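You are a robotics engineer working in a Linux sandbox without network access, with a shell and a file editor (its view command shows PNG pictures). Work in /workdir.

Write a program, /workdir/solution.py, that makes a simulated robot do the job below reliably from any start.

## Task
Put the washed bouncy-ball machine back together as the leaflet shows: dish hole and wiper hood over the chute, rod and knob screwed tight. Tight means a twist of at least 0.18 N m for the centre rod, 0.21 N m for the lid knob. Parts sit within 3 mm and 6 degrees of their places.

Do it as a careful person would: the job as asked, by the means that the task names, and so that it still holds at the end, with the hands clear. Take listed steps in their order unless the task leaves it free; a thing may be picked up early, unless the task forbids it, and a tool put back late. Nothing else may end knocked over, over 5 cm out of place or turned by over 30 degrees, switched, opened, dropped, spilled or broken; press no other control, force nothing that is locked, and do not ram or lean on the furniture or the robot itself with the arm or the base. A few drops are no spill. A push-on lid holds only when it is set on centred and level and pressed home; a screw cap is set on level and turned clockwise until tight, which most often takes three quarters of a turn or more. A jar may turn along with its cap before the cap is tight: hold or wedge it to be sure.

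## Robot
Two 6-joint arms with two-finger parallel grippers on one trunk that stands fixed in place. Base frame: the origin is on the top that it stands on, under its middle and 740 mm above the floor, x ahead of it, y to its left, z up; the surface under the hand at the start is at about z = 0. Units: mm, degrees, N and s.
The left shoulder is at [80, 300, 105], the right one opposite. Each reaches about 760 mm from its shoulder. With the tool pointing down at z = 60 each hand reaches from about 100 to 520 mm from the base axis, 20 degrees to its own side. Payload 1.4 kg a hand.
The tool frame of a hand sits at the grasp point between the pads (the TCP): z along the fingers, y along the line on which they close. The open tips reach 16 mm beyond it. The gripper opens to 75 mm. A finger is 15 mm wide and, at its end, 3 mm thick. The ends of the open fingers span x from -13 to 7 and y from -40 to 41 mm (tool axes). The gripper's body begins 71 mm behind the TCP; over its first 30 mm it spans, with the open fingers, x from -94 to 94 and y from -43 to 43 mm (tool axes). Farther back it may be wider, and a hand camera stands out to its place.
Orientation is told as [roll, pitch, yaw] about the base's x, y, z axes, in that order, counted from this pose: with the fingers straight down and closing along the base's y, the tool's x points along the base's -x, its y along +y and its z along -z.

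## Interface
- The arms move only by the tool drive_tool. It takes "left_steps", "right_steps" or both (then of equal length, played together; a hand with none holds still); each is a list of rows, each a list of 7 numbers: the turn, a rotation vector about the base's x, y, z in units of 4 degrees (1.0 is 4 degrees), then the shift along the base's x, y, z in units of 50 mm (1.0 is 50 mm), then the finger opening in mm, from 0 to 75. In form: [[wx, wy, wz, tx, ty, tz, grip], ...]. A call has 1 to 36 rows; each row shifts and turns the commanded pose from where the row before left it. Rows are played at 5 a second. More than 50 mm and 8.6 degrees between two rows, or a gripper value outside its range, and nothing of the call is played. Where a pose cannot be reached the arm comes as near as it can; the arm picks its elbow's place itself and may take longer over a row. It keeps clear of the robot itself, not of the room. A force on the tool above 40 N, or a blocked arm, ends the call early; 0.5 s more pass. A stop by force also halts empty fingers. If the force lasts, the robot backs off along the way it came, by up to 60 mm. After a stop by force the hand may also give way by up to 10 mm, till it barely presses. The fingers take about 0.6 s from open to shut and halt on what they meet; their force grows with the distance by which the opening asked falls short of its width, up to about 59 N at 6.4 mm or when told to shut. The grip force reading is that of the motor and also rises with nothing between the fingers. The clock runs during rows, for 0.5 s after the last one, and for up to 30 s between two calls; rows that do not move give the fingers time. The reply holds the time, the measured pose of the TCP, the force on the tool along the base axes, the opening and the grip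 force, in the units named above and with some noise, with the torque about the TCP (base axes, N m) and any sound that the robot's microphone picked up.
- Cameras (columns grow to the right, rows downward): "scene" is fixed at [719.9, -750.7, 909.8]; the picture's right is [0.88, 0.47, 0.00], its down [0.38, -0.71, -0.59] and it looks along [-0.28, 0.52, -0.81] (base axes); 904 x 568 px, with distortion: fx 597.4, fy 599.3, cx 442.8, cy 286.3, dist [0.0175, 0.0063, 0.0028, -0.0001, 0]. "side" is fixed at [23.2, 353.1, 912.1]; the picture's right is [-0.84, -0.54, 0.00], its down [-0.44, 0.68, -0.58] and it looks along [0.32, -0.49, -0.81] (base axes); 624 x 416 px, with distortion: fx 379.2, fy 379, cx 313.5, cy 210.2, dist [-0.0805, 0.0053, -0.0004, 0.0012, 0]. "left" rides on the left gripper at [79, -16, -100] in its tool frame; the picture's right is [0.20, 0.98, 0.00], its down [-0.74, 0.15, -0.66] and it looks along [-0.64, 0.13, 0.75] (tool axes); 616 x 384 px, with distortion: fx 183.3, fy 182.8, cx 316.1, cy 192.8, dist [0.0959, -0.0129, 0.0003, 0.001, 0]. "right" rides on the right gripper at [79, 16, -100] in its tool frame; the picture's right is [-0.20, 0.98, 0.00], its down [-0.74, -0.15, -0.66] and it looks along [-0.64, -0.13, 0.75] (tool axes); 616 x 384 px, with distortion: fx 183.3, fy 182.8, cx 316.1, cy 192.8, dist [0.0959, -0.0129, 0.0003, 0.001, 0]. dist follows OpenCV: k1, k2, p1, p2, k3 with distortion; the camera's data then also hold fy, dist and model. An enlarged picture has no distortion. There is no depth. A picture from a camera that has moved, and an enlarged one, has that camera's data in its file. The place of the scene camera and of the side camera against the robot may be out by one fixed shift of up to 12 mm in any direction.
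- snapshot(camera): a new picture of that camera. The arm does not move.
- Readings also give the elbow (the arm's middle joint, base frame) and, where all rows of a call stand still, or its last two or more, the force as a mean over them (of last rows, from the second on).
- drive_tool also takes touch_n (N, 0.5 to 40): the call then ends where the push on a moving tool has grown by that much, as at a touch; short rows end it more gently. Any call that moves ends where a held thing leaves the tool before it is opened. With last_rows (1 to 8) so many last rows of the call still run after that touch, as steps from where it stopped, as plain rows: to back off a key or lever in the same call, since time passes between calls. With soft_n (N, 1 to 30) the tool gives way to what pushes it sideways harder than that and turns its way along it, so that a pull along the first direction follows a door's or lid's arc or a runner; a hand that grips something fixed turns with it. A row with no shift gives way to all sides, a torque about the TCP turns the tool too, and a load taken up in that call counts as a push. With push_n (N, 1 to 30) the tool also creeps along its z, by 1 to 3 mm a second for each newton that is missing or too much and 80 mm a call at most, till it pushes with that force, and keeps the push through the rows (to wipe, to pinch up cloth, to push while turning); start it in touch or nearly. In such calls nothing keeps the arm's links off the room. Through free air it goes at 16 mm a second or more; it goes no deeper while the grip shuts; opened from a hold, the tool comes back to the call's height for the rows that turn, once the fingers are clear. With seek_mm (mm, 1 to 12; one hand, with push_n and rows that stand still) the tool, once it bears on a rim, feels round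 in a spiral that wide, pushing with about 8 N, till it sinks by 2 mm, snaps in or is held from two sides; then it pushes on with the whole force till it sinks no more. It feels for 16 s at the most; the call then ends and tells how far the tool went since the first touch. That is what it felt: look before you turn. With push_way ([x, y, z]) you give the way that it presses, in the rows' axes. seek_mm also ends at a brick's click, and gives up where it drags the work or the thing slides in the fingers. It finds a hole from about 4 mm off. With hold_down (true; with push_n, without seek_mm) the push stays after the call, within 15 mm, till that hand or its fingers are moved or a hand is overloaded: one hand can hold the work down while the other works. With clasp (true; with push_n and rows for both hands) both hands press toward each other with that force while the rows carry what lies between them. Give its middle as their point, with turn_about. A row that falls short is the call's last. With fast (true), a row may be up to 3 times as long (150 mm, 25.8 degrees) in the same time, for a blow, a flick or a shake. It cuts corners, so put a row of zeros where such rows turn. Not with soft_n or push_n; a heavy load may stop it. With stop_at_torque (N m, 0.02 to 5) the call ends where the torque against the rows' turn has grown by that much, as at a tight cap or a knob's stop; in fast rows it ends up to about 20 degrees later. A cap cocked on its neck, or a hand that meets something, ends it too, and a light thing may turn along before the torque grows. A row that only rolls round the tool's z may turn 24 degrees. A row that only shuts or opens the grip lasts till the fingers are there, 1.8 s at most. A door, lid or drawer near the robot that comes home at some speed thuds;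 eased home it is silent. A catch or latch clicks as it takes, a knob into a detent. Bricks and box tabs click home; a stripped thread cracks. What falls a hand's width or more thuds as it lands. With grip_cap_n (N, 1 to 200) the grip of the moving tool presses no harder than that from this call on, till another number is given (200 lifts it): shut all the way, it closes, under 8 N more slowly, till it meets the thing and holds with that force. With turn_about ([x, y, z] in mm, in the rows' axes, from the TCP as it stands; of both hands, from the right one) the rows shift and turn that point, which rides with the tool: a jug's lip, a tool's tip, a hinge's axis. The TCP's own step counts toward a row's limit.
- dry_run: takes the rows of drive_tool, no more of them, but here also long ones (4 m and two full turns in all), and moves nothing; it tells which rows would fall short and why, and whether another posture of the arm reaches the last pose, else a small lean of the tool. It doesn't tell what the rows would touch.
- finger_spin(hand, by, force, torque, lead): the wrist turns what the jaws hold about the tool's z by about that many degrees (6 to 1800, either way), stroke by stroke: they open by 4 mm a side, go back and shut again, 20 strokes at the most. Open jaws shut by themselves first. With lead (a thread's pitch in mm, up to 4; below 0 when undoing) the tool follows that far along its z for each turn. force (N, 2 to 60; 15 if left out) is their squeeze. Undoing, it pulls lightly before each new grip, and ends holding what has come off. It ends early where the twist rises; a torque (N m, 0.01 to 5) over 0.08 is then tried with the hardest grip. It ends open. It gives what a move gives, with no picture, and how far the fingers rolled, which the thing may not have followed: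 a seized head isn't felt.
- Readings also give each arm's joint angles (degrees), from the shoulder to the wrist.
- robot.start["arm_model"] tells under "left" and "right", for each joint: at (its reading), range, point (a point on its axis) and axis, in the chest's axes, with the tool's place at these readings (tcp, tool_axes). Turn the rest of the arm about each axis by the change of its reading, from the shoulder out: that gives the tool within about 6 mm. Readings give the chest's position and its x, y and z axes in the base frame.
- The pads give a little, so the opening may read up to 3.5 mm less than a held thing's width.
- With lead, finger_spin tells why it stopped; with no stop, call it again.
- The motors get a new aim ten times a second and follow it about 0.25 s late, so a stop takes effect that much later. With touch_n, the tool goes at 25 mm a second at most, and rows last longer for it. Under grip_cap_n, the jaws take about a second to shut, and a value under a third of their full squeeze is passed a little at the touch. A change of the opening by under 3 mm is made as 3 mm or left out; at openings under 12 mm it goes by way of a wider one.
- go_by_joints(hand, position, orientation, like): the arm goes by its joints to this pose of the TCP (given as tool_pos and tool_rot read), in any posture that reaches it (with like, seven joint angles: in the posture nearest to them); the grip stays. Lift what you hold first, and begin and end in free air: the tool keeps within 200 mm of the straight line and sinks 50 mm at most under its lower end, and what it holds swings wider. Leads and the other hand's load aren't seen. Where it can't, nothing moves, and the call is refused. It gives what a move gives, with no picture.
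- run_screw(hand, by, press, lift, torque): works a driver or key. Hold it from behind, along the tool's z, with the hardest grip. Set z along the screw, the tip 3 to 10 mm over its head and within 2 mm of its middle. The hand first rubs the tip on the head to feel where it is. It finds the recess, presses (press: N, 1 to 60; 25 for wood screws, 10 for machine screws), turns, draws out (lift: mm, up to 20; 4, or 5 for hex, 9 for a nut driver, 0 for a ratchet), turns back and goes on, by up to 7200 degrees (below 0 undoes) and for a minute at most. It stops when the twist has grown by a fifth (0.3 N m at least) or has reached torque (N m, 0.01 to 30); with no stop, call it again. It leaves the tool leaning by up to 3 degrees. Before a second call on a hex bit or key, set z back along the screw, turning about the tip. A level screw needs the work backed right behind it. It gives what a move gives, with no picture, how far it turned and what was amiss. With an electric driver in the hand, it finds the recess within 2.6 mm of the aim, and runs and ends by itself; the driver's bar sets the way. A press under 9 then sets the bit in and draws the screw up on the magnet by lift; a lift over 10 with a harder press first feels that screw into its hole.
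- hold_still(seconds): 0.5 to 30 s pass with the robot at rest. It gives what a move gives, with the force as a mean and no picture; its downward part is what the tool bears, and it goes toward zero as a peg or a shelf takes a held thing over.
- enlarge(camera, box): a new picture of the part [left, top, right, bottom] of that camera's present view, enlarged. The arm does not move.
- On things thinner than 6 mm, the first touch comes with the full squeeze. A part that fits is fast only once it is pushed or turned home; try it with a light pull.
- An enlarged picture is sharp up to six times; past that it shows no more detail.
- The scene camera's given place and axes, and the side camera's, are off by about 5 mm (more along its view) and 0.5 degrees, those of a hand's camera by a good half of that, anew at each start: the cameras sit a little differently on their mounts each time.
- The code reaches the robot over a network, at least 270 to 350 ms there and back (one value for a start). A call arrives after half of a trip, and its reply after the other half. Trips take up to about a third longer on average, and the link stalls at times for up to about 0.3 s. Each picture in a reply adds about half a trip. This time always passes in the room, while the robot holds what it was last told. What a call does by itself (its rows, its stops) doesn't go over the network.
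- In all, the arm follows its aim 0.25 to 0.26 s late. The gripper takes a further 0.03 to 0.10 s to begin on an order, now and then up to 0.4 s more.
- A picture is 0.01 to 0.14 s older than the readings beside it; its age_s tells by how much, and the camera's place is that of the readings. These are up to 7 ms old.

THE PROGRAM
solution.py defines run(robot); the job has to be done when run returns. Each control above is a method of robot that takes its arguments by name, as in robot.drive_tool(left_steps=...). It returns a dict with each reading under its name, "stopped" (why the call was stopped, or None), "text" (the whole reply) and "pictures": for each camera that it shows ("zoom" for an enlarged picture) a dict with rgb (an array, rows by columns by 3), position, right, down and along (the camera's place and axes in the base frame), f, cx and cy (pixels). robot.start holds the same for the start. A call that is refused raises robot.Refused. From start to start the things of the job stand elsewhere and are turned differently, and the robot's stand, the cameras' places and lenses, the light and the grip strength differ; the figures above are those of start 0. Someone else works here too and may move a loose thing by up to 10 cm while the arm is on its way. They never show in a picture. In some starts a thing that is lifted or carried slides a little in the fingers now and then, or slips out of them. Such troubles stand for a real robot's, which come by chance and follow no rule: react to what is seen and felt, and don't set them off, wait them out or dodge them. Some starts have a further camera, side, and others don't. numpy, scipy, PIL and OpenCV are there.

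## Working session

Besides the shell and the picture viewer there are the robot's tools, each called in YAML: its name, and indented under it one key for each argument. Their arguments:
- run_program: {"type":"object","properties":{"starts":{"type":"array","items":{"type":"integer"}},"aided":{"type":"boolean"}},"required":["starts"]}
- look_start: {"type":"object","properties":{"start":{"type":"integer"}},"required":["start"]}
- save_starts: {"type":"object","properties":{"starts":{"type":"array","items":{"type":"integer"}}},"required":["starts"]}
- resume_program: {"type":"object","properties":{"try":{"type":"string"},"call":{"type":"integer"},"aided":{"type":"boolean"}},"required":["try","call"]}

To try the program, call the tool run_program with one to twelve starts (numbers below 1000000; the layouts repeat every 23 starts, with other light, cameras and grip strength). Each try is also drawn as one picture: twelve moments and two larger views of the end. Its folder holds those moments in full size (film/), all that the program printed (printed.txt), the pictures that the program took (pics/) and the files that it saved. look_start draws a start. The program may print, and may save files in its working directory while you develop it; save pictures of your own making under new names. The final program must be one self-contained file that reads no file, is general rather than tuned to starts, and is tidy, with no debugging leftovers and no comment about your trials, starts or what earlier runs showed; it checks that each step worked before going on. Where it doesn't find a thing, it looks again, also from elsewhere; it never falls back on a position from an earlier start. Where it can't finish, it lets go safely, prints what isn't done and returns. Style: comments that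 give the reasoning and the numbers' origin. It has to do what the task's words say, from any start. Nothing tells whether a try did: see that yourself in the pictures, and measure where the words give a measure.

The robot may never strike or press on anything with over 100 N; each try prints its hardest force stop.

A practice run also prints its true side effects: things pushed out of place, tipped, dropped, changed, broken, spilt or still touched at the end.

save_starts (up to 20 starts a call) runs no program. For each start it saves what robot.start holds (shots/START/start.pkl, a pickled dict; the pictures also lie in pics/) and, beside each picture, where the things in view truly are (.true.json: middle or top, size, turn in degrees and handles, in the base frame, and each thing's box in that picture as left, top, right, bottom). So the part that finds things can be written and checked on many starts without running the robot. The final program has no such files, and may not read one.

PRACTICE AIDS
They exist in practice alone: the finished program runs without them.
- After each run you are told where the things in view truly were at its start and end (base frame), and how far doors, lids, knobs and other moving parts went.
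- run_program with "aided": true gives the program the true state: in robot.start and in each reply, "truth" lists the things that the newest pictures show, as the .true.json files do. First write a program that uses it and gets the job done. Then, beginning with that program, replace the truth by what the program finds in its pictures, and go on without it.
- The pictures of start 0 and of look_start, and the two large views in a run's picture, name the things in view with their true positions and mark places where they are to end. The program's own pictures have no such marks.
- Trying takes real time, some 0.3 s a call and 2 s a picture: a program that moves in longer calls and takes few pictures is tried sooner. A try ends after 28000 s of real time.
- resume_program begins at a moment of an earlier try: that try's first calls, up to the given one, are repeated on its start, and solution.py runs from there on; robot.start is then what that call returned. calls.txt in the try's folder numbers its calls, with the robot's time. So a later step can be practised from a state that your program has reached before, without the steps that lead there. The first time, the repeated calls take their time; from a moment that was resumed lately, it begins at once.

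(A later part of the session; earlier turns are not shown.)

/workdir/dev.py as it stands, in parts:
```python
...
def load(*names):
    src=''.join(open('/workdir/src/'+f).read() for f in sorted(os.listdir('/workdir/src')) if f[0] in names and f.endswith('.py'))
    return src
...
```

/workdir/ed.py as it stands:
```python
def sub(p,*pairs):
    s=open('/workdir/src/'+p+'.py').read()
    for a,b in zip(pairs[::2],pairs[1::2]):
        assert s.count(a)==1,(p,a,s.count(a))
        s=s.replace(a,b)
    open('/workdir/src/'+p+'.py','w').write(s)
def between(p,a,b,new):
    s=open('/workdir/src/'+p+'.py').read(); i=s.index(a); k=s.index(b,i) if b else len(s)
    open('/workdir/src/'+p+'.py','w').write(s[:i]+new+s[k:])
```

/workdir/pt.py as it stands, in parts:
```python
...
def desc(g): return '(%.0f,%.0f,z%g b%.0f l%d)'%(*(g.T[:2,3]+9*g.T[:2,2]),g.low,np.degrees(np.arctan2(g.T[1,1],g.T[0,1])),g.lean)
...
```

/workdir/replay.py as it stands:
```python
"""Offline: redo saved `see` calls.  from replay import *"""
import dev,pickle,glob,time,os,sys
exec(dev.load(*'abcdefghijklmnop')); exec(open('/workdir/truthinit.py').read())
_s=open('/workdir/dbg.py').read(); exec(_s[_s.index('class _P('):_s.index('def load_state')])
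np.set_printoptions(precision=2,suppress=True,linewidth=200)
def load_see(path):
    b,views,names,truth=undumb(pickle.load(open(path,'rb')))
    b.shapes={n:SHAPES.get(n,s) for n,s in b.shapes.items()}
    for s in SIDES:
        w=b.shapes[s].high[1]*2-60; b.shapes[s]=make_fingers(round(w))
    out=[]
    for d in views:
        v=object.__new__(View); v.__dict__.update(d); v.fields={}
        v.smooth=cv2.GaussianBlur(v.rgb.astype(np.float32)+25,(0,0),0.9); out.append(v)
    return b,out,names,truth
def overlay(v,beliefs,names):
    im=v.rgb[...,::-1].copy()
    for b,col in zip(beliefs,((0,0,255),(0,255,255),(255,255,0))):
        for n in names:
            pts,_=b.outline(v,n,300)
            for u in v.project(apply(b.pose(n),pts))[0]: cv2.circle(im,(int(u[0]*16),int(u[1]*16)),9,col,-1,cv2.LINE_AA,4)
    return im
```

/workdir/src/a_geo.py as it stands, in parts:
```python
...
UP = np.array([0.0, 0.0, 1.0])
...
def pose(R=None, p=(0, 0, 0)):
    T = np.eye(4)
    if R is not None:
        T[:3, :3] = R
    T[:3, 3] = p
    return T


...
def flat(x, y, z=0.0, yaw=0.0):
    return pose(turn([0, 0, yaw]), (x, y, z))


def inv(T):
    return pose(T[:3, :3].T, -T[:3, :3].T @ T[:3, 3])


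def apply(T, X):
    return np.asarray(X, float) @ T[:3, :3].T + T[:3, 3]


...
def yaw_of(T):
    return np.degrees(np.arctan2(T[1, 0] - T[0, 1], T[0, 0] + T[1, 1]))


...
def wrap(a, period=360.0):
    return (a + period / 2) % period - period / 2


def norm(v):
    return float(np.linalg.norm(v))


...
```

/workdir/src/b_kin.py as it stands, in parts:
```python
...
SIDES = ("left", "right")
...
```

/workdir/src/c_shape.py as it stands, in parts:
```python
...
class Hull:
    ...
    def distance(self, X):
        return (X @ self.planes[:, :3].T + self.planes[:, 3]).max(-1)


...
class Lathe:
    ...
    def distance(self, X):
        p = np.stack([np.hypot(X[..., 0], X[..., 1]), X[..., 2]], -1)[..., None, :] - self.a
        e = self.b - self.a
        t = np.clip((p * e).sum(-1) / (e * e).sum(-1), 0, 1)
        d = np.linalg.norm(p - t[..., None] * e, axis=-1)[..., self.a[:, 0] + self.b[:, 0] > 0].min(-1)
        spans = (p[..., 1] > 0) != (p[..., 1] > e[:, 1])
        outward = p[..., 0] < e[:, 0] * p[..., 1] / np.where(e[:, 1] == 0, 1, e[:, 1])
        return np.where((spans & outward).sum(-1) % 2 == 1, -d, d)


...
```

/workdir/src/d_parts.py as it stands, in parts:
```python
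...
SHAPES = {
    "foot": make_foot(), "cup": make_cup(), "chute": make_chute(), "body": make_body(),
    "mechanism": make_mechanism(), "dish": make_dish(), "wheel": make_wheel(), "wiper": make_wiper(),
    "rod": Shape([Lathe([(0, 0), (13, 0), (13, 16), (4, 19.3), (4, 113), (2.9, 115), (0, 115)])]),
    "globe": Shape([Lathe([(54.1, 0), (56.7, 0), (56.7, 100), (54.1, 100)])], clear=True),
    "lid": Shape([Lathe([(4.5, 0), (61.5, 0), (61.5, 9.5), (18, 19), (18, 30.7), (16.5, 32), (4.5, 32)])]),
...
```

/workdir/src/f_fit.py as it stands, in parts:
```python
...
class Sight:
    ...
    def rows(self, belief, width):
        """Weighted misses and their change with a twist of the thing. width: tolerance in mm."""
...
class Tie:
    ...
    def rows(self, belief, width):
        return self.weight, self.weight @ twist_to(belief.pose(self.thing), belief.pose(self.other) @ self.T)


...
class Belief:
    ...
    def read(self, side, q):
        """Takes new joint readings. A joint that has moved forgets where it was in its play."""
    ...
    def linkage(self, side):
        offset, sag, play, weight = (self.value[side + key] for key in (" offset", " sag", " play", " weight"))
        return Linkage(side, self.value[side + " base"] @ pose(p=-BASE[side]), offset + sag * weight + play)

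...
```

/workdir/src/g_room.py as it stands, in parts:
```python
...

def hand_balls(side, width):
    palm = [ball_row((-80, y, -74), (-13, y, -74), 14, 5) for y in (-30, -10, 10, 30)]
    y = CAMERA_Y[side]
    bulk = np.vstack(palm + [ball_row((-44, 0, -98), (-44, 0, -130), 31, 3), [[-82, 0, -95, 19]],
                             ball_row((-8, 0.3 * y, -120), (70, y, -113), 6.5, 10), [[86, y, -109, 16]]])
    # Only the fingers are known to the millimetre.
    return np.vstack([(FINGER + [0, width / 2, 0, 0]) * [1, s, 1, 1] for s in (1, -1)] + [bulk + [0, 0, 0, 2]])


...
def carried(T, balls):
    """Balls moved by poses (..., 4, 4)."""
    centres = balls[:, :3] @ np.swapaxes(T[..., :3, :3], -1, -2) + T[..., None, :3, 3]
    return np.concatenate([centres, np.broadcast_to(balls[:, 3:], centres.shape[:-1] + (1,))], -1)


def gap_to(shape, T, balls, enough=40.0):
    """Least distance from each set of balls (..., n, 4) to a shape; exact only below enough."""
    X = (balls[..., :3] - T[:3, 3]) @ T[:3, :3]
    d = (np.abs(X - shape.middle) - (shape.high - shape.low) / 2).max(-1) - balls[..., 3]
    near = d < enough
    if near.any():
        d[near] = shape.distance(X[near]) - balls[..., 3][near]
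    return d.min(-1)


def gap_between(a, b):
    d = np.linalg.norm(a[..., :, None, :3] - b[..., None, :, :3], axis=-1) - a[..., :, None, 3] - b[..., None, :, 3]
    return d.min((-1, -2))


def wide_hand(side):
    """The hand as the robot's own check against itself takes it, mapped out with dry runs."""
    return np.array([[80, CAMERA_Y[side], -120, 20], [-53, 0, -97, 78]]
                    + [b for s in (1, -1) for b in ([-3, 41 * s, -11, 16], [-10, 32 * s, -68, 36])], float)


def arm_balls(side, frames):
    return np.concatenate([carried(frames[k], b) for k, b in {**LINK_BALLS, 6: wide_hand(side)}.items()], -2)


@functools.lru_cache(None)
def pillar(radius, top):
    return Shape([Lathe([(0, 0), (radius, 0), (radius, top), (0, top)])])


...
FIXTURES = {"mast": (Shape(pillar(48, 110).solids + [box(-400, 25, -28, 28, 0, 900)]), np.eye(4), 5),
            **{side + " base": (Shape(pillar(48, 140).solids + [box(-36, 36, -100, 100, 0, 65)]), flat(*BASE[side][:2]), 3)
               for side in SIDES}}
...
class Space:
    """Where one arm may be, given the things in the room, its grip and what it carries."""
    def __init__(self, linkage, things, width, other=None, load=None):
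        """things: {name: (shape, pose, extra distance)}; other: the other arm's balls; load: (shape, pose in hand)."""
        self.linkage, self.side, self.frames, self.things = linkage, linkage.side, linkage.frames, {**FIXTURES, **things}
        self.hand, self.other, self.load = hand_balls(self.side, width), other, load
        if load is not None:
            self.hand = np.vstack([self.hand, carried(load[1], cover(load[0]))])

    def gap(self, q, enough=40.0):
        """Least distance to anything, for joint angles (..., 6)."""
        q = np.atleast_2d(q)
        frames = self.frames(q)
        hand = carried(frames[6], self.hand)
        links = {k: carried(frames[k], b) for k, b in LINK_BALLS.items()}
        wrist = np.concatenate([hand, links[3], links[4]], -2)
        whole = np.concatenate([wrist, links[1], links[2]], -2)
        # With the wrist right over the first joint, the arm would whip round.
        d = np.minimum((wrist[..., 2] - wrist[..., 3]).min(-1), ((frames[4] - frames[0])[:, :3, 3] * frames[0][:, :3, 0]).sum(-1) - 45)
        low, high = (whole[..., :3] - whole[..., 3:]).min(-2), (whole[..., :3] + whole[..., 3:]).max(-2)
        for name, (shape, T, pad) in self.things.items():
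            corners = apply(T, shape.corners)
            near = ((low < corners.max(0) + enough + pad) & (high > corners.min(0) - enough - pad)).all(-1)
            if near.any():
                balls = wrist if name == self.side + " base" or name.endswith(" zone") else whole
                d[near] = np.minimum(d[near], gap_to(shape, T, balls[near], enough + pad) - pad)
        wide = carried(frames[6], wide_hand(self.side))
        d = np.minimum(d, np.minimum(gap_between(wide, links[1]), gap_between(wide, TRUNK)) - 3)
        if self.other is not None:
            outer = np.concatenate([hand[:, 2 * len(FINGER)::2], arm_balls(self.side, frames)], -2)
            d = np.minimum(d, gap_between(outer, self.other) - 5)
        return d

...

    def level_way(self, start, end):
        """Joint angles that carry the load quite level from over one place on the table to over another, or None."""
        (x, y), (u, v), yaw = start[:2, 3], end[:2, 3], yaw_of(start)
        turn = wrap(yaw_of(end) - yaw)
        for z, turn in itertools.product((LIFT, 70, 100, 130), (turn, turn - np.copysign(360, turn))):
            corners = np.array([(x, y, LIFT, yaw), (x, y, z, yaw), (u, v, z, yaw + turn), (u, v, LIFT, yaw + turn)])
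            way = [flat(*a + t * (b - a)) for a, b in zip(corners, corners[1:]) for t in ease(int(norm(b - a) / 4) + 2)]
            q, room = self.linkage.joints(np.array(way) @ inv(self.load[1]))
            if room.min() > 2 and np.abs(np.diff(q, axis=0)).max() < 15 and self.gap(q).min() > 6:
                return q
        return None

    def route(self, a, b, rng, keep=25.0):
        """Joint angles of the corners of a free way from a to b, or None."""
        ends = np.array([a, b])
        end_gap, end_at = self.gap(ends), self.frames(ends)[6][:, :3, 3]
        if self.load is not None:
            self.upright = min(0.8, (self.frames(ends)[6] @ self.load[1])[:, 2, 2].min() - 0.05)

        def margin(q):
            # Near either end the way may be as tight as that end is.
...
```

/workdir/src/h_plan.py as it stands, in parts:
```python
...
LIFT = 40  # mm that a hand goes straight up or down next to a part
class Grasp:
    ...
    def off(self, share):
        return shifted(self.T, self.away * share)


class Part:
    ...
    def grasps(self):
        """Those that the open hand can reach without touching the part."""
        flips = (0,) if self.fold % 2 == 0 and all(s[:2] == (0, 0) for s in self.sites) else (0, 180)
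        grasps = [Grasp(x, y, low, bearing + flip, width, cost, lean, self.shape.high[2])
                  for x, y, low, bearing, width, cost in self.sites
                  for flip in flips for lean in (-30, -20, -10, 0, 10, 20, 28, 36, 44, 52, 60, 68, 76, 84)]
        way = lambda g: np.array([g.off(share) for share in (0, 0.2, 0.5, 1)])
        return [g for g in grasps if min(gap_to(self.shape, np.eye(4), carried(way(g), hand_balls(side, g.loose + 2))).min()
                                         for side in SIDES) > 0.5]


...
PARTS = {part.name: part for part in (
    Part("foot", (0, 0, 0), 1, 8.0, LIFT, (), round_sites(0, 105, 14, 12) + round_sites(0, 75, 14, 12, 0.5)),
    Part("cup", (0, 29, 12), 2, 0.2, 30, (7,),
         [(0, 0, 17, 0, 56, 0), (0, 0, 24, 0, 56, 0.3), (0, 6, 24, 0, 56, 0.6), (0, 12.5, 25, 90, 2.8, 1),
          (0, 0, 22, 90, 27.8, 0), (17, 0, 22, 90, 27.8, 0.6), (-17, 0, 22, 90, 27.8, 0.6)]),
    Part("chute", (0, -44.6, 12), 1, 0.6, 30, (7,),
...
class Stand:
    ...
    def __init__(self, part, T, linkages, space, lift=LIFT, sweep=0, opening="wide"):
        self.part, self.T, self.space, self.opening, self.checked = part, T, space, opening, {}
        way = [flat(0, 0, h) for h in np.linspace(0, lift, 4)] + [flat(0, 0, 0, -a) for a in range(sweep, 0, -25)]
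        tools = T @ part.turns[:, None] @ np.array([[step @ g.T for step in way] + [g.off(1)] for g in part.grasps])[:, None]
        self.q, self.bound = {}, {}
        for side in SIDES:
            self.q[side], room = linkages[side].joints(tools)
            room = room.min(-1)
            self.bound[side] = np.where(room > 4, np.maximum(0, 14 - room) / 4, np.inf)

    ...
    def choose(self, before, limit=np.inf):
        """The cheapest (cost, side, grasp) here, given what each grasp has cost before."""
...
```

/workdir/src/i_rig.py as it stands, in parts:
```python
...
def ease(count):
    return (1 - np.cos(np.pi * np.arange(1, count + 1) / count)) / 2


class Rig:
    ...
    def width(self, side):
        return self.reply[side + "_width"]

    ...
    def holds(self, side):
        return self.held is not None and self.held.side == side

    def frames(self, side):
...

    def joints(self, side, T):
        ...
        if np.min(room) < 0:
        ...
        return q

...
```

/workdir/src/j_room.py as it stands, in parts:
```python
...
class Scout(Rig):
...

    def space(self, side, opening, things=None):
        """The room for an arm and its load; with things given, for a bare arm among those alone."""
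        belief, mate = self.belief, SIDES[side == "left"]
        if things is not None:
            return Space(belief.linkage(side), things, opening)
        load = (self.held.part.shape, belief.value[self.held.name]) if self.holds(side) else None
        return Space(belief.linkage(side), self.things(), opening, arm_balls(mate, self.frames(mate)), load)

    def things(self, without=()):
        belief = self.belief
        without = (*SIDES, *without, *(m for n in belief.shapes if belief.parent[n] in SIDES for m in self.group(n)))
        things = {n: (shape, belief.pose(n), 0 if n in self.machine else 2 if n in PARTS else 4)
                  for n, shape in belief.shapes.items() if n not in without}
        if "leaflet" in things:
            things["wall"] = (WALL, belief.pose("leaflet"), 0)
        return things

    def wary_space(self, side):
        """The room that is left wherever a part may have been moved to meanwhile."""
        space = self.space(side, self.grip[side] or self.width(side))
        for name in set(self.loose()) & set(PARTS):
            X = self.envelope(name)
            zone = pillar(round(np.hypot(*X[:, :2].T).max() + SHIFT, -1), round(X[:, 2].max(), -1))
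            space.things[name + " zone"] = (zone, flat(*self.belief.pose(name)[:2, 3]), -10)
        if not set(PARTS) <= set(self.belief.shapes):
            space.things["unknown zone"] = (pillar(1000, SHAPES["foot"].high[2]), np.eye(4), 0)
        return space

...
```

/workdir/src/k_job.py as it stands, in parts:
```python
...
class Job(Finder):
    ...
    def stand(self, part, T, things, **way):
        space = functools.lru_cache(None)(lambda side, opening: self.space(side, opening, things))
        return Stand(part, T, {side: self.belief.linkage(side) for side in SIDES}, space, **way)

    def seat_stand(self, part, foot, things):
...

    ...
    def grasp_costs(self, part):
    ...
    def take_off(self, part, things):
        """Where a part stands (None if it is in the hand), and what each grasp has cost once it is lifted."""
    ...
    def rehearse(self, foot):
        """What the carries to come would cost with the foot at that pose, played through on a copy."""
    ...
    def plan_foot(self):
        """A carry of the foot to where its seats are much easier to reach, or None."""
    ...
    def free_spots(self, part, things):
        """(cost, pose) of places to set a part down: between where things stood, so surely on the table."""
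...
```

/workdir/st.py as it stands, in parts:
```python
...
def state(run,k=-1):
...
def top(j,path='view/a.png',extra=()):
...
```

```bash
cd /workdir; cat > /tmp/t.py <<'EOF'
exec(open('ed.py').read())
between('k_job','        grid = np.stack(np.meshgrid(np.arange(120, 560','    # ---- picking up','''        grid = np.stack(np.meshgrid(np.arange(-12, 700, 12), np.arange(-588, 589, 12), [10.0]), -1)
        room = 80 - self.table.distance(grid)
        for shape, T, pad in {**FIXTURES, **things}.values():
            room = np.minimum(room, Hull(apply(T, shape.corners) * [1, 1, 100] - 100 * UP).distance(grid) - pad)
        rim = part.shape.corners[ConvexHull(part.shape.corners[:, :2]).vertices]
        rim = np.vstack([rim + t * (np.roll(rim, 1, 0) - rim) for t in np.arange(0, 1, 4 / max(len(rim) * 0.5, 16))])
        within_reach = (np.abs(grid - [340, 0, 0]) < [222, 450, 20]).all(-1)
        X, spots = grid[within_reach & (self.table.distance(grid) < 0) & (room > -part.shape.low[:2].max())] * [1, 1, 0], []
        for yaw in range(0, 360 // part.fold, 30) if len(X) else ():
            under = (X[:, None] + np.vstack([[0, 0, 0], apply(flat(0, 0, 0, yaw), rim)]) - grid[0, 0, 0])[..., :2] / 12
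            gap = cv2.remap(np.float32(room[..., 0]), np.float32(under), None, cv2.INTER_LINEAR).min(1)
            while gap.max() > 8:
                i = gap.argmax()
                spots.append((max(0, 30 - gap[i]) / 15, flat(*X[i], yaw)))
                gap[np.linalg.norm(X - X[i], axis=1) < 60] = 0
        return spots

''')
EOF
python3 - < /tmp/t.py; ls runs/023_start70/state* runs/023_start82/state*; grep -h "== LEG\|TROUBLE" runs/023_start70/log.txt runs/023_start82/log.txt
cat > /tmp/t.py <<'EOF'
exec(open('st.py').read())
ims=[]
for run,k in (('023_start70',0),('023_start70',2),('023_start82',0),('023_start82',-1)):
    j=state(run,k); p=PARTS['foot']; th=j.things(j.machine); sp=j.free_spots(p,th)
    F=j.belief.pose('foot'); print(run,k,j.machine,F[:2,3],yaw_of(F),len(sp), j.held and j.held.name)
    ims.append(cv2.resize(top(j,extra=[T for c,T in sp][::5])[100:850,100:1400],None,fx=.6,fy=.6,interpolation=cv2.INTER_AREA))
cv2.imwrite('view/a.png',np.vstack([np.hstack(ims[:2]),np.hstack(ims[2:])]))
EOF
python3 - < /tmp/t.py
```

```text
runs/023_start70/state_0052.pkl
runs/023_start70/state_0081.pkl
runs/023_start70/state_0090.pkl
runs/023_start70/state_0126.pkl
runs/023_start70/state_0156.pkl
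runs/023_start70/state_0208.pkl
runs/023_start70/state_0235.pkl
runs/023_start70/state_0285.pkl
runs/023_start82/state_0092.pkl
runs/023_start82/state_0098.pkl
== LEG #52 cup left g 104 lean -10 low 22 w 27.8 cost 6.7 [120. 114. 150.] 148s
== LEG #81 cup right g 132 lean -10 low 22 w 27.8 cost 2.0 seat 1s
!! TROUBLE in approach: Moved('foot')
== LEG #90 cup right g 132 lean -10 low 22 w 27.8 cost 2.0 seat 104s
== LEG #126 chute right g 22 lean 44 low 12 w 38 cost 6.6 [ 288.  -78. -120.] 1s
== LEG #156 chute left g 49 lean 36 low 21 w 38 cost 1.3 seat 0s
== LEG #208 body left g 41 lean 36 low 76 w 3.4 cost 6.6 [420. 450.   0.] 1s
== LEG #235 body left g 34 lean 52 low 76 w 3.4 cost 1.6 seat 0s
!! TROUBLE in next_leg: Stuck('no grasp reaches both the mechanism and its seat')
== LEG #92 foot left g 271 lean 20 low 105 w 14 cost 3.2 [ 240.  414. -150.] 68s
!! TROUBLE in approach: Moved('foot')
!! TROUBLE in next_leg: Stuck('no grasp reaches both the cup and its seat')
023_start70 0 ['foot'] [178.7 -57.4] 152.14515082117853 147 None
023_start70 2 ['foot'] [  97.7 -114.4] 156.46738490188835 144 None
023_start82 0 ['foot'] [227.4 351.1] 91.57562063735035 50 None
023_start82 -1 ['foot'] [173.2 337.6] 90.33061613318046 53 None
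```

View /workdir/view/a.png

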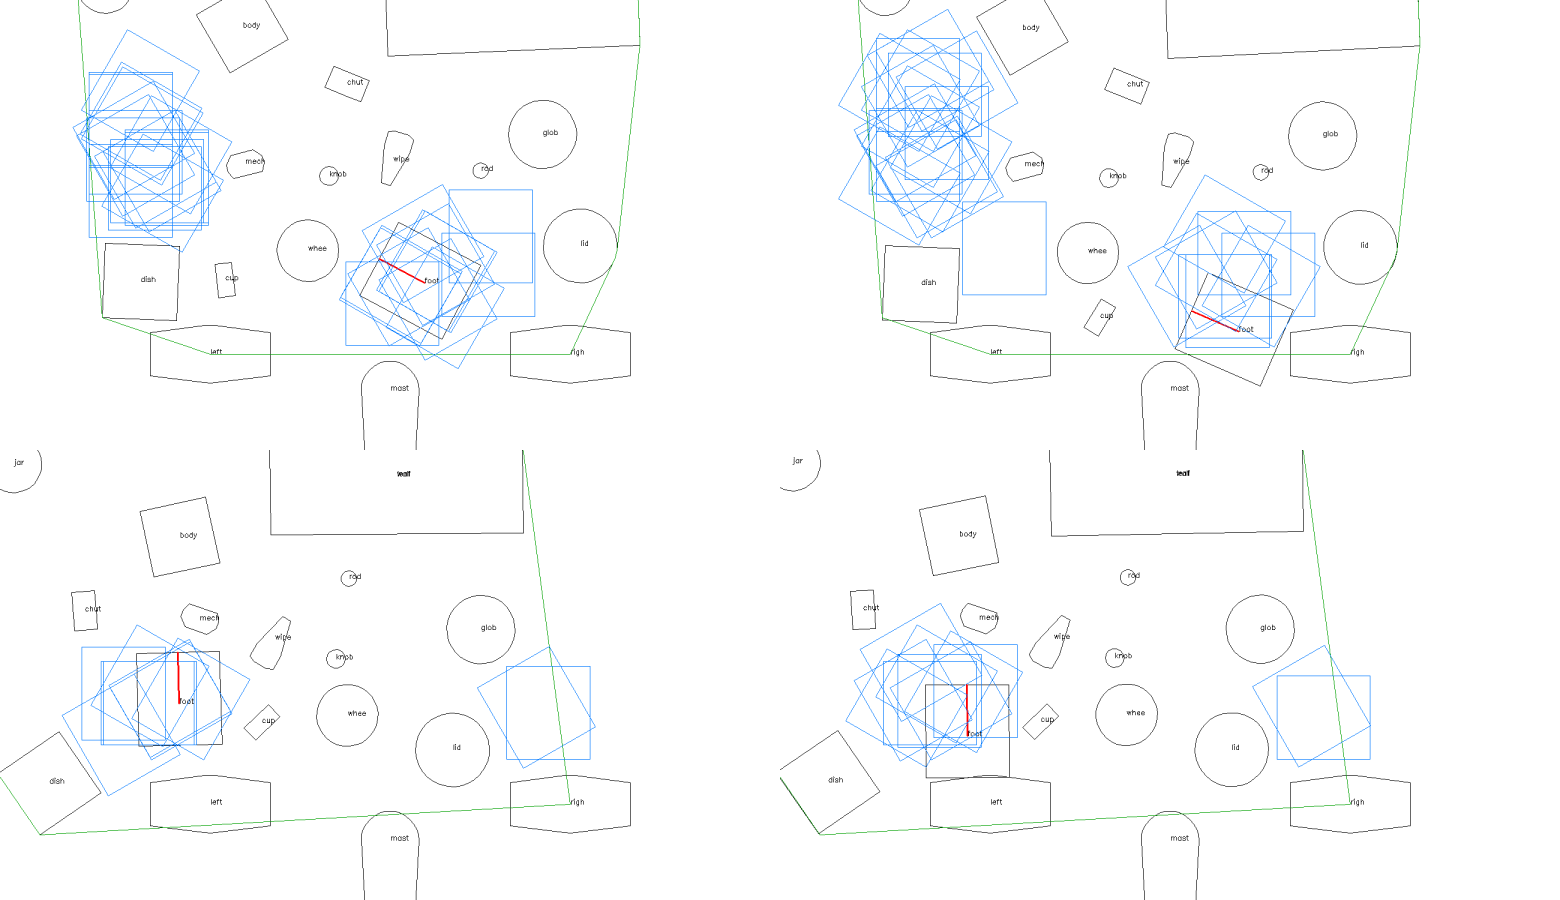

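```bash
cd /workdir; cat > /tmp/t.py <<'EOF'
exec(open('st.py').read())
import cProfile,pstats
def dbg(j):
    self=j; t=time.time()
    part=PARTS['foot']; base=self.rehearse(self.belief.pose("foot")); print('base',base,time.time()-t)
    things=self.things(self.machine); here,before=self.take_off(part,things)
    print({s:sorted({int(part.grasps[g].lean) for g in np.flatnonzero(np.isfinite(c))}) for s,c in before.items()})
    ways=[]
    for cost,T in self.free_spots(part,things):
        spot=self.stand(part,T,things); there=spot.choose(before)
        if not there: continue
        cs=[]
        for hard in (PARTS["globe"], PARTS["chute"], PARTS["cup"],PARTS['mechanism']):
            way=self.seat_stand(hard,T,{**things,"foot":(part.shape,T,0)}).choose(self.grasp_costs(hard)); cs.append(way[0] if way else 30)
        ways.append((cost+sum(cs)+there[0],T,there,cs))
    print(len(ways),time.time()-t)
    for c,T,there,cs in sorted(ways,key=first)[:6]:
        grasp=part.grasps[there[2]]
        space = Space(self.belief.linkage(there[1]), things, grasp.width, load=(part.shape, inv(grasp.T)))
        print('%.1f'%c,T[:2,3],round(yaw_of(T)),there[1],desc(grasp),np.array(cs),'level',space.level_way(here.T,T) is not None,'reh %.0f'%self.rehearse(T),time.time()-t)
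pr=cProfile.Profile(); pr.enable()
for run,k in (('023_start70',2),('023_start82',-1)):
    dbg(state(run,k))
pr.disable(); pstats.Stats(pr).sort_stats('tottime').print_stats(14)
EOF
python3 - < /tmp/t.py | cut -c1-180
```

```text
base 132.7911700317099 13.151962518692017
{'left': [-30, -20, -10, 20, 28, 36, 44, 52, 60, 68, 76, 84], 'right': [-30, -20, -10, 0, 10, 20, 28, 36, 44, 52]}
119 77.70658898353577
5.2 [264. -72.] -150 right (0,0,z105 b-15 l20) [1.6 1.3 1.3 0.5] level False reh 37 89.9352879524231
5.7 [204. -84.] -150 right (0,0,z105 b-15 l20) [2.2 1.3 1.1 0.5] level False reh 33 103.72699999809265
5.7 [240. -48.] 30 right (0,0,z105 b60 l20) [1.6 1.3 1.4 0.5] level False reh 21 109.47156715393066
5.8 [228. -36.] 180 right (0,0,z105 b0 l20) [1.6 1.3 1.3 1.1] level False reh 32 117.44524359703064
5.8 [204. -24.] -120 right (0,0,z105 b-30 l20) [1.6 1.7 1.1 0.5] level False reh 33 126.37837600708008
5.9 [180. -24.] 150 right (0,0,z105 b15 l10) [1.6 1.3 1.3 0.8] level False reh 30 133.67682480812073
base 912.20645838007 17.722291469573975
{'left': [], 'right': [60, 68, 76, 84]}
6 21.146344661712646
13.2 [264. 360.] 0 right (0,0,z105 b135 l84) [3.4 1.7 1.2 0.7] level False reh 37 28.609137058258057
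13.3 [288. 408.] 30 right (0,0,z105 b135 l84) [2.9 2.9 1.1 0.5] level False reh 37 34.137433767318726
14.0 [240. 348.] 60 right (0,0,z105 b135 l84) [4.7 1.7 2.  2.1] level False reh 140 44.341864347457886
15.4 [240. 324.] 90 right (0,0,z105 b105 l68) [4.8 1.9 2.  2.6] level False reh 54 53.43368744850159
16.2 [228. 372.] 30 right (0,0,z105 b120 l76) [4.9 1.7 1.1 0.8] level False reh 137 64.15514540672302
17.5 [372.   0.] 60 right (0,0,z105 b120 l76) [3.3 5.4 1.1 0.8] level False reh 43 74.69962072372437
         77766731 function calls (77761415 primitive calls) in 207.812 seconds

   Ordered by: internal time
   List reduced from 370 to 14 due to restriction <14>

   ncalls  tottime  percall  cumtime  percall filename:lineno(function)
  7242038   50.107    0.000   50.107    0.000 {method 'reduce' of 'numpy.ufunc' objects}
    26029   16.628    0.001   58.155    0.002 <string>:1033(__init__)
    55240   13.055    0.000  121.261    0.002 <string>:868(gap)
   119564   12.918    0.000   25.332    0.000 <string>:240(distance)
   331625   11.853    0.000   73.737    0.000 <string>:821(gap_to)
    52154    9.477    0.000   14.872    0.000 <string>:146(solve_joints)
   718406    7.799    0.000   23.702    0.000 <string>:206(distance)
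  3694533    4.507    0.000   12.916    0.000 <string>:18(pose)
  1058780    4.281    0.000    4.281    0.000 {built-in method numpy.array}
  3059506    4.141    0.000   17.895    0.000 <string>:967(off)
   964135    4.012    0.000    4.243    0.000 <string>:43(apply)
   336100    3.962    0.000    7.900    0.000 <string>:815(carried)
     1143    3.901    0.003   13.682    0.012 <string>:192(__init__)
```

```bash
cd /workdir; cat > /tmp/t.py <<'EOF'
exec(open('st.py').read())
def lw(self,start,end):
        (x, y), (u, v), yaw = start[:2, 3], end[:2, 3], yaw_of(start)
        turn = wrap(yaw_of(end) - yaw)
        for z, turn in itertools.product((LIFT, 70, 100, 130), (turn, turn - np.copysign(360, turn))):
            corners = np.array([(x, y, LIFT, yaw), (x, y, z, yaw), (u, v, z, yaw + turn), (u, v, LIFT, yaw + turn)])
            way = [flat(*a + t * (b - a)) for a, b in zip(corners, corners[1:]) for t in ease(int(norm(b - a) / 4) + 2)]
            q, room = self.linkage.joints(np.array(way) @ inv(self.load[1]))
            g=self.gap(q)
            print('  ',z,round(turn),'room %.1f'%room.min(), 'dq %.1f'%np.abs(np.diff(q, axis=0)).max(), 'gap',g[::len(g)//12])
for run,k,T in (('023_start70',0,flat(240,-48,0,30)),('023_start70',2,flat(240,-48,0,30)),('023_start82',-1,flat(264,360,0,0))):
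    self=j=state(run,k); part=PARTS['foot']
    things=self.things(self.machine); here,before=self.take_off(part,things)
    spot=self.stand(part,T,things); there=spot.choose(before); grasp=part.grasps[there[2]]; print(there,desc(grasp))
    lw(Space(self.belief.linkage(there[1]), things, grasp.width, load=(part.shape, inv(grasp.T))),here.T,T)
EOF
python3 - < /tmp/t.py | cut -c1-180
```

```text
(np.float64(0.5), 'right', 117) (0,0,z105 b60 l20)
   40 -122 room 16.0 dq 4.9 gap [37.6 37.6 37.6 37.6 37.6 37.6 37.6 23.  21.8 25.2 28.6 25.7 28.3 28.5]
   40 238 room -59.5 dq 354.6 gap [37.6 37.6 37.6 37.6 37.6 37.6 37.6 37.6 37.  21.8 27.1 31.  28.2 28.5]
   70 -122 room 9.1 dq 4.9 gap [38.5 41.2 41.6 41.3 41.4 41.6 42.6 42.6 40.7 40.2 40.1 40.7 35.8 28.5]
   70 238 room -59.5 dq 354.6 gap [38.5 41.2 41.6 41.6 52.1 37.4 41.6 42.6 41.6 42.6 42.6 40.9 40.7 28.5]
   100 -122 room 1.9 dq 4.9 gap [38.1 41.2 41.6 41.6 41.3 43.6 49.7 54.6 40.7 41.3 41.9 40.7 40.7 29.7]
   100 238 room -59.5 dq 354.6 gap [38.1 41.6 41.6 41.8 52.1 42.  48.4 54.9 54.7 42.6 40.7 39.9 28.5]
   130 -122 room -6.4 dq 4.9 gap [38.  41.2 41.6 41.6 41.3 43.  54.6 45.1 43.4 40.7 40.7 35. ]
   130 238 room -59.6 dq 354.6 gap [38.  41.6 41.6 42.8 54.7 41.2 24.8 45.6 54.6 40.9 40.7 40.7 28.5]
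(np.float64(0.9371522498562257), 'right', 117) (0,0,z105 b60 l20)
   40 -126 room 14.0 dq 3.2 gap [ 4.2  4.8  5.8  5.3 13.8 11.6 22.3 37.6 37.6 37.6 36.2 32.4 26.5 26.8]
   40 234 room -59.9 dq 355.1 gap [ 4.2  5.  -0.6 -8.1  4.7 31.4 28.1 33.5 37.6 33.1 31.6 24.8 26.6]
   70 -126 room 7.6 dq 3.2 gap [ 4.2  4.2  4.5  5.8  7.  15.2 17.3 45.5 42.7 42.7 41.5 41.6 40.4 32.7]
   70 234 room -60.0 dq 355.1 gap [ 4.2  4.2  5.5 -4.5 -3.  24.9 31.2 33.5 42.7 53.5 40.3 41.6 32.7]
   100 -126 room 1.1 dq 3.2 gap [ 4.2  4.2 10.1 15.2 25.1 25.1 39.6 51.9 41.3 43.  40.4 40.  26.6]
   100 234 room -60.0 dq 355.1 gap [ 4.2  4.2 10.1  4.8 -8.1 15.1 33.9 29.6 50.1 50.4 40.7 40.4 40.4 26.6]
   130 -126 room -6.8 dq 3.2 gap [ 4.2  4.2 10.3 18.4 23.2 30.6 39.1 51.9 43.3 41.3 40.4 40.4 26.6]
   130 234 room -60.1 dq 355.1 gap [ 4.2  8.7 16.9 15.3  4.7 26.2 31.4 43.3 50.7 40.1 40.4 40.4]
(np.float64(5.742332712414251), 'right', 265) (0,0,z105 b135 l84)
   40 -90 room 11.5 dq 5.1 gap [-9.6 -9.5 -8.5 -7.9 -8.2  2.4 19.   6.7  5.1  5.1  5.8  5.1  5.1]
   40 270 room -90.0 dq 359.5 gap [ -9.6  -7.1 -30.9  -6.8 -13.  -14.7 -14.  -10.9 -10.6 -26.2 -17.1   3.8   5.1]
   70 -90 room 3.1 dq 5.1 gap [-9.6 -9.6 -9.6 -9.1 -7.9 -6.1 15.1 20.8 11.8 11.8 13.3 13.2 12.6]
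   70 270 room -90.0 dq 359.5 gap [ -9.6  -9.6  -8.4 -35.5 -12.2 -24.4 -15.9 -11.6 -10.9 -19.6  -7.3  14.5  13.2]
   100 -90 room -90.0 dq 6.5 gap [-9.6 -9.6 -9.6 -9.9 -9.1 -8.9  2.4 29.6 27.3 21.7 20.4 20.3 13.2  7.1]
   100 270 room -90.0 dq 359.5 gap [ -9.6  -9.6 -10.  -18.  -19.5 -40.1 -34.8 -20.1  -3.5 -21.3   7.6  20.3  19.7   7.1]
   130 -90 room -90.0 dq 10.8 gap [ -9.6  -9.6  -9.6 -13.2 -14.2  -6.4  -2.5  38.9  25.8  21.7  21.3  20.5  13.2   8.5]
   130 270 room -90.0 dq 359.5 gap [ -9.6  -9.6 -14.  -20.1 -10.1 -44.2 -41.6  -1.5  -7.4  19.2  21.2  15.2   5.1]
```

```bash
cd /workdir; cp -r src /tmp/src_bak_ctx9; cat > /tmp/t.py <<'EOF'
exec(open('ed.py').read())
sub('c_shape','''        return (X @ self.planes[:, :3].T + self.planes[:, 3]).max(-1)''','''        return (self.planes[:, :3] @ X.reshape(-1, 3).T + self.planes[:, 3:]).max(0).reshape(X.shape[:-1])''',
'''        p = np.stack([np.hypot(X[..., 0], X[..., 1]), X[..., 2]], -1)[..., None, :] - self.a
        e = self.b - self.a
        t = np.clip((p * e).sum(-1) / (e * e).sum(-1), 0, 1)
        d = np.linalg.norm(p - t[..., None] * e, axis=-1)[..., self.a[:, 0] + self.b[:, 0] > 0].min(-1)
        spans = (p[..., 1] > 0) != (p[..., 1] > e[:, 1])
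        outward = p[..., 0] < e[:, 0] * p[..., 1] / np.where(e[:, 1] == 0, 1, e[:, 1])
        return np.where((spans & outward).sum(-1) % 2 == 1, -d, d)''',
'''        x, y, z = X.reshape(-1, 3).T
        r, z, (dr, dz) = np.hypot(x, y) - self.a[:, :1], z - self.a[:, 1:], (self.b - self.a).T[..., None]
        t = np.clip((r * dr + z * dz) / (dr * dr + dz * dz), 0, 1)
        d = np.sqrt(((r - t * dr) ** 2 + (z - t * dz) ** 2)[self.a[:, 0] + self.b[:, 0] > 0].min(0))
        crossings = ((z > 0) != (z > dz)) & (r < z * (dr / np.where(dz == 0, 1, dz)))
        return np.where(crossings.sum(0) % 2 == 1, -d, d).reshape(X.shape[:-1])''')
sub('g_room','''    X = (balls[..., :3] - T[:3, 3]) @ T[:3, :3]
    d = (np.abs(X - shape.middle) - (shape.high - shape.low) / 2).max(-1) - balls[..., 3]
    near = d < enough
    if near.any():
        d[near] = shape.distance(X[near]) - balls[..., 3][near]
    return d.min(-1)''','''    rows = balls.reshape(-1, 4).T
    X = T[:3, :3].T @ (rows[:3] - T[:3, 3:])
    d = np.maximum(X - shape.high[:, None], shape.low[:, None] - X).max(0) - rows[3]
    near = np.flatnonzero(d < enough)
    if len(near):
        d[near] = shape.distance(X[:, near].T) - rows[3, near]
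    return d.reshape(balls.shape[:-1]).min(-1)''',
'''    d = np.linalg.norm(a[..., :, None, :3] - b[..., None, :, :3], axis=-1) - a[..., :, None, 3] - b[..., None, :, 3]
    return d.min((-1, -2))''','''    d = np.sqrt(sum((a[..., :, None, k] - b[..., None, :, k]) ** 2 for k in range(3)))
    return (d - a[..., :, None, 3] - b[..., None, :, 3]).min((-1, -2))''',
'''def hand_balls(side, width):''','''@functools.lru_cache(500)
def hand_balls(side, width):''',
'''def wide_hand(side):''','''@functools.lru_cache(None)
def wide_hand(side):''',
'''        self.hand, self.other, self.load = hand_balls(self.side, width), other, load
''','''        self.hand, self.other, self.load = hand_balls(self.side, width), other, load
        corners = [(apply(T, shape.corners), pad) for shape, T, pad in self.things.values()]
        self.boxes = np.array([(X.min(0) - pad, X.max(0) + pad) for X, pad in corners])
''',
'''        low, high = (whole[..., :3] - whole[..., 3:]).min(-2), (whole[..., :3] + whole[..., 3:]).max(-2)
        for name, (shape, T, pad) in self.things.items():
            corners = apply(T, shape.corners)
            near = ((low < corners.max(0) + enough + pad) & (high > corners.min(0) - enough - pad)).all(-1)
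            if near.any():
                balls = wrist if name == self.side + " base" or name.endswith(" zone") else whole
                d[near] = np.minimum(d[near], gap_to(shape, T, balls[near], enough + pad) - pad)
''','''        # Only the balls that come near a thing's box at all are measured against it.
        low, high = (whole[..., :3] - whole[..., 3:]).min(0).T, (whole[..., :3] + whole[..., 3:]).max(0).T
        near = ((low < self.boxes[:, 1, :, None] + enough) & (high > self.boxes[:, 0, :, None] - enough)).all(1)
        for (name, (shape, T, pad)), balls in zip(self.things.items(), near):
            if name == self.side + " base" or name.endswith(" zone"):
                balls[wrist.shape[1]:] = False
            if balls.any():
                d = np.minimum(d, gap_to(shape, T, whole[:, balls], enough + pad) - pad)
''')
between('g_room','    def level_way','    def route','''    def level_way(self, start, end):
        """Joint angles that carry the load quite level from over one place on the table to over another, or None."""
        a, b = start[:2, 3], end[:2, 3]
        yaw, turn = yaw_of(start), wrap(yaw_of(end) - yaw_of(start))
        for z, turn, straight in itertools.product((LIFT, 70, 100, 130), (turn, turn - np.copysign(360, turn)), (0, 0.4, 0.8)):
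            corners = np.array([(*a, LIFT, yaw), (*a, z, yaw), (*a + straight * (b - a), z, yaw),
                                (*b, z, yaw + turn), (*b, LIFT, yaw + turn)])
            way = np.array([flat(*c + t * (d - c)) for c, d in zip(corners, corners[1:]) for t in ease(int(norm(d - c) / 4) + 2)])
            q, room = self.linkage.joints(way @ inv(self.load[1]))
            if room.min() > 2 and np.abs(np.diff(q, axis=0)).max() < 15:
                # Near either end the way may be as tight as that end is.
                gap = self.gap(q, 10)
                ends = [gap[k] - 1.5 + 0.1 * np.linalg.norm(way[:, :2, 3] - way[k, :2, 3], axis=1) for k in (0, -1)]
                if (gap > np.minimum(6, np.min(ends, 0))).all():
                    return q
        return None

''')
sub('h_plan','''        return [g for g in grasps if min(gap_to(self.shape, np.eye(4), carried(way(g), hand_balls(side, g.loose + 2))).min()
                                         for side in SIDES) > 0.5]
''','''        return [g for g in grasps if min(gap_to(self.shape, np.eye(4), carried(way(g), hand_balls(side, g.loose + 2)), 3).min()
                                         for side in SIDES) > 0.5]

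    @functools.lru_cache(None)
    def tools(self, lift, sweep):
        """For each grasp and way round, the tool's poses as it lifts, turns, and comes from afar."""
        way = [flat(0, 0, h) for h in np.linspace(0, lift, 4)] + [flat(0, 0, 0, -a) for a in range(sweep, 0, -25)]
        return self.turns[:, None] @ np.array([[step @ g.T for step in way] + [g.off(1)] for g in self.grasps])[:, None]
''','''        way = [flat(0, 0, h) for h in np.linspace(0, lift, 4)] + [flat(0, 0, 0, -a) for a in range(sweep, 0, -25)]
        tools = T @ part.turns[:, None] @ np.array([[step @ g.T for step in way] + [g.off(1)] for g in part.grasps])[:, None]
        self.q, self.bound = {}, {}
''','''        tools, self.q, self.bound = T @ part.tools(round(lift), sweep), {}, {}
''')
between('j_room','    def space(self, side','    def things(','''    def space(self, side, opening, zones={}):
        """The room for an arm and its load."""
        belief, mate = self.belief, SIDES[side == "left"]
        load = (self.held.part.shape, belief.value[self.held.name]) if self.holds(side) else None
        return Space(belief.linkage(side), {**self.things(), **zones}, opening, arm_balls(mate, self.frames(mate)), load)

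''')
sub('j_room','''        space = self.space(side, self.grip[side] or self.width(side))
        for name in set''','''        zones = {}
        for name in set''','''            space.things[name + " zone"] =''','''            zones[name + " zone"] =''','''            space.things["unknown zone"] = (pillar(1000, SHAPES["foot"].high[2]), np.eye(4), 0)
        return space''','''            zones["unknown zone"] = (pillar(1000, SHAPES["foot"].high[2]), np.eye(4), 0)
        return self.space(side, self.grip[side] or self.width(side), zones)''')
sub('k_job','lambda side, opening: self.space(side, opening, things))','lambda side, opening: Space(self.belief.linkage(side), things, opening))')
EOF
python3 - < /tmp/t.py; grep -n "self.space(" src/*.py
cat > /tmp/t2.py <<'EOF'
exec(open('st.py').read())
import cProfile,pstats
j=state('023_start70',2)
pr=cProfile.Profile(); pr.enable(); t=time.time()
leg=j.plan_foot(); print(leg and (leg.spot[:2,3],yaw_of(leg.spot),leg.side,desc(leg.grasp)),time.time()-t)
pr.disable(); pstats.Stats(pr).sort_stats('tottime').print_stats(12)
EOF
python3 - < /tmp/t2.py | cut -c1-150
```

```text
src/h_plan.py:106:            best, space = (np.inf, 0), self.space(side, getattr(self.part.grasps[g], self.opening))
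src/j_room.py:136:        return self.space(side, self.grip[side] or self.width(side), zones)
src/j_room.py:141:        near = self.space(side, self.grip[side] or self.width(side))
src/k_job.py:237:        level = self.space(side, self.width(side)).level_way(self.belief.pose(name), leg.spot) if name == "foot" else None
src/k_job.py:428:            if self.space(side, self.grip[side]).gap(self.belief.q[side]) < 15:
(array([204., -48.]), np.float64(0.0), 'right', '(0,0,z75 b-105 l-10)') 52.40937900543213
         24765963 function calls (24764225 primitive calls) in 52.211 seconds

   Ordered by: internal time
   List reduced from 276 to 12 due to restriction <12>

   ncalls  tottime  percall  cumtime  percall filename:lineno(function)
  2087796    6.456    0.000    6.456    0.000 {method 'reduce' of 'numpy.ufunc' objects}
    87467    6.220    0.000    7.574    0.000 <string>:240(distance)
    37098    5.640    0.000   38.344    0.001 <string>:872(gap)
   533433    4.637    0.000    6.572    0.000 <string>:206(distance)
    21018    3.032    0.000    4.801    0.000 <string>:146(solve_joints)
   227243    2.391    0.000    4.725    0.000 <string>:815(carried)
    69286    2.087    0.000   18.423    0.000 <string>:821(gap_to)
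    37098    1.805    0.000    4.977    0.000 <string>:105(chain)
      323    0.973    0.003    3.362    0.010 <string>:192(__init__)
```

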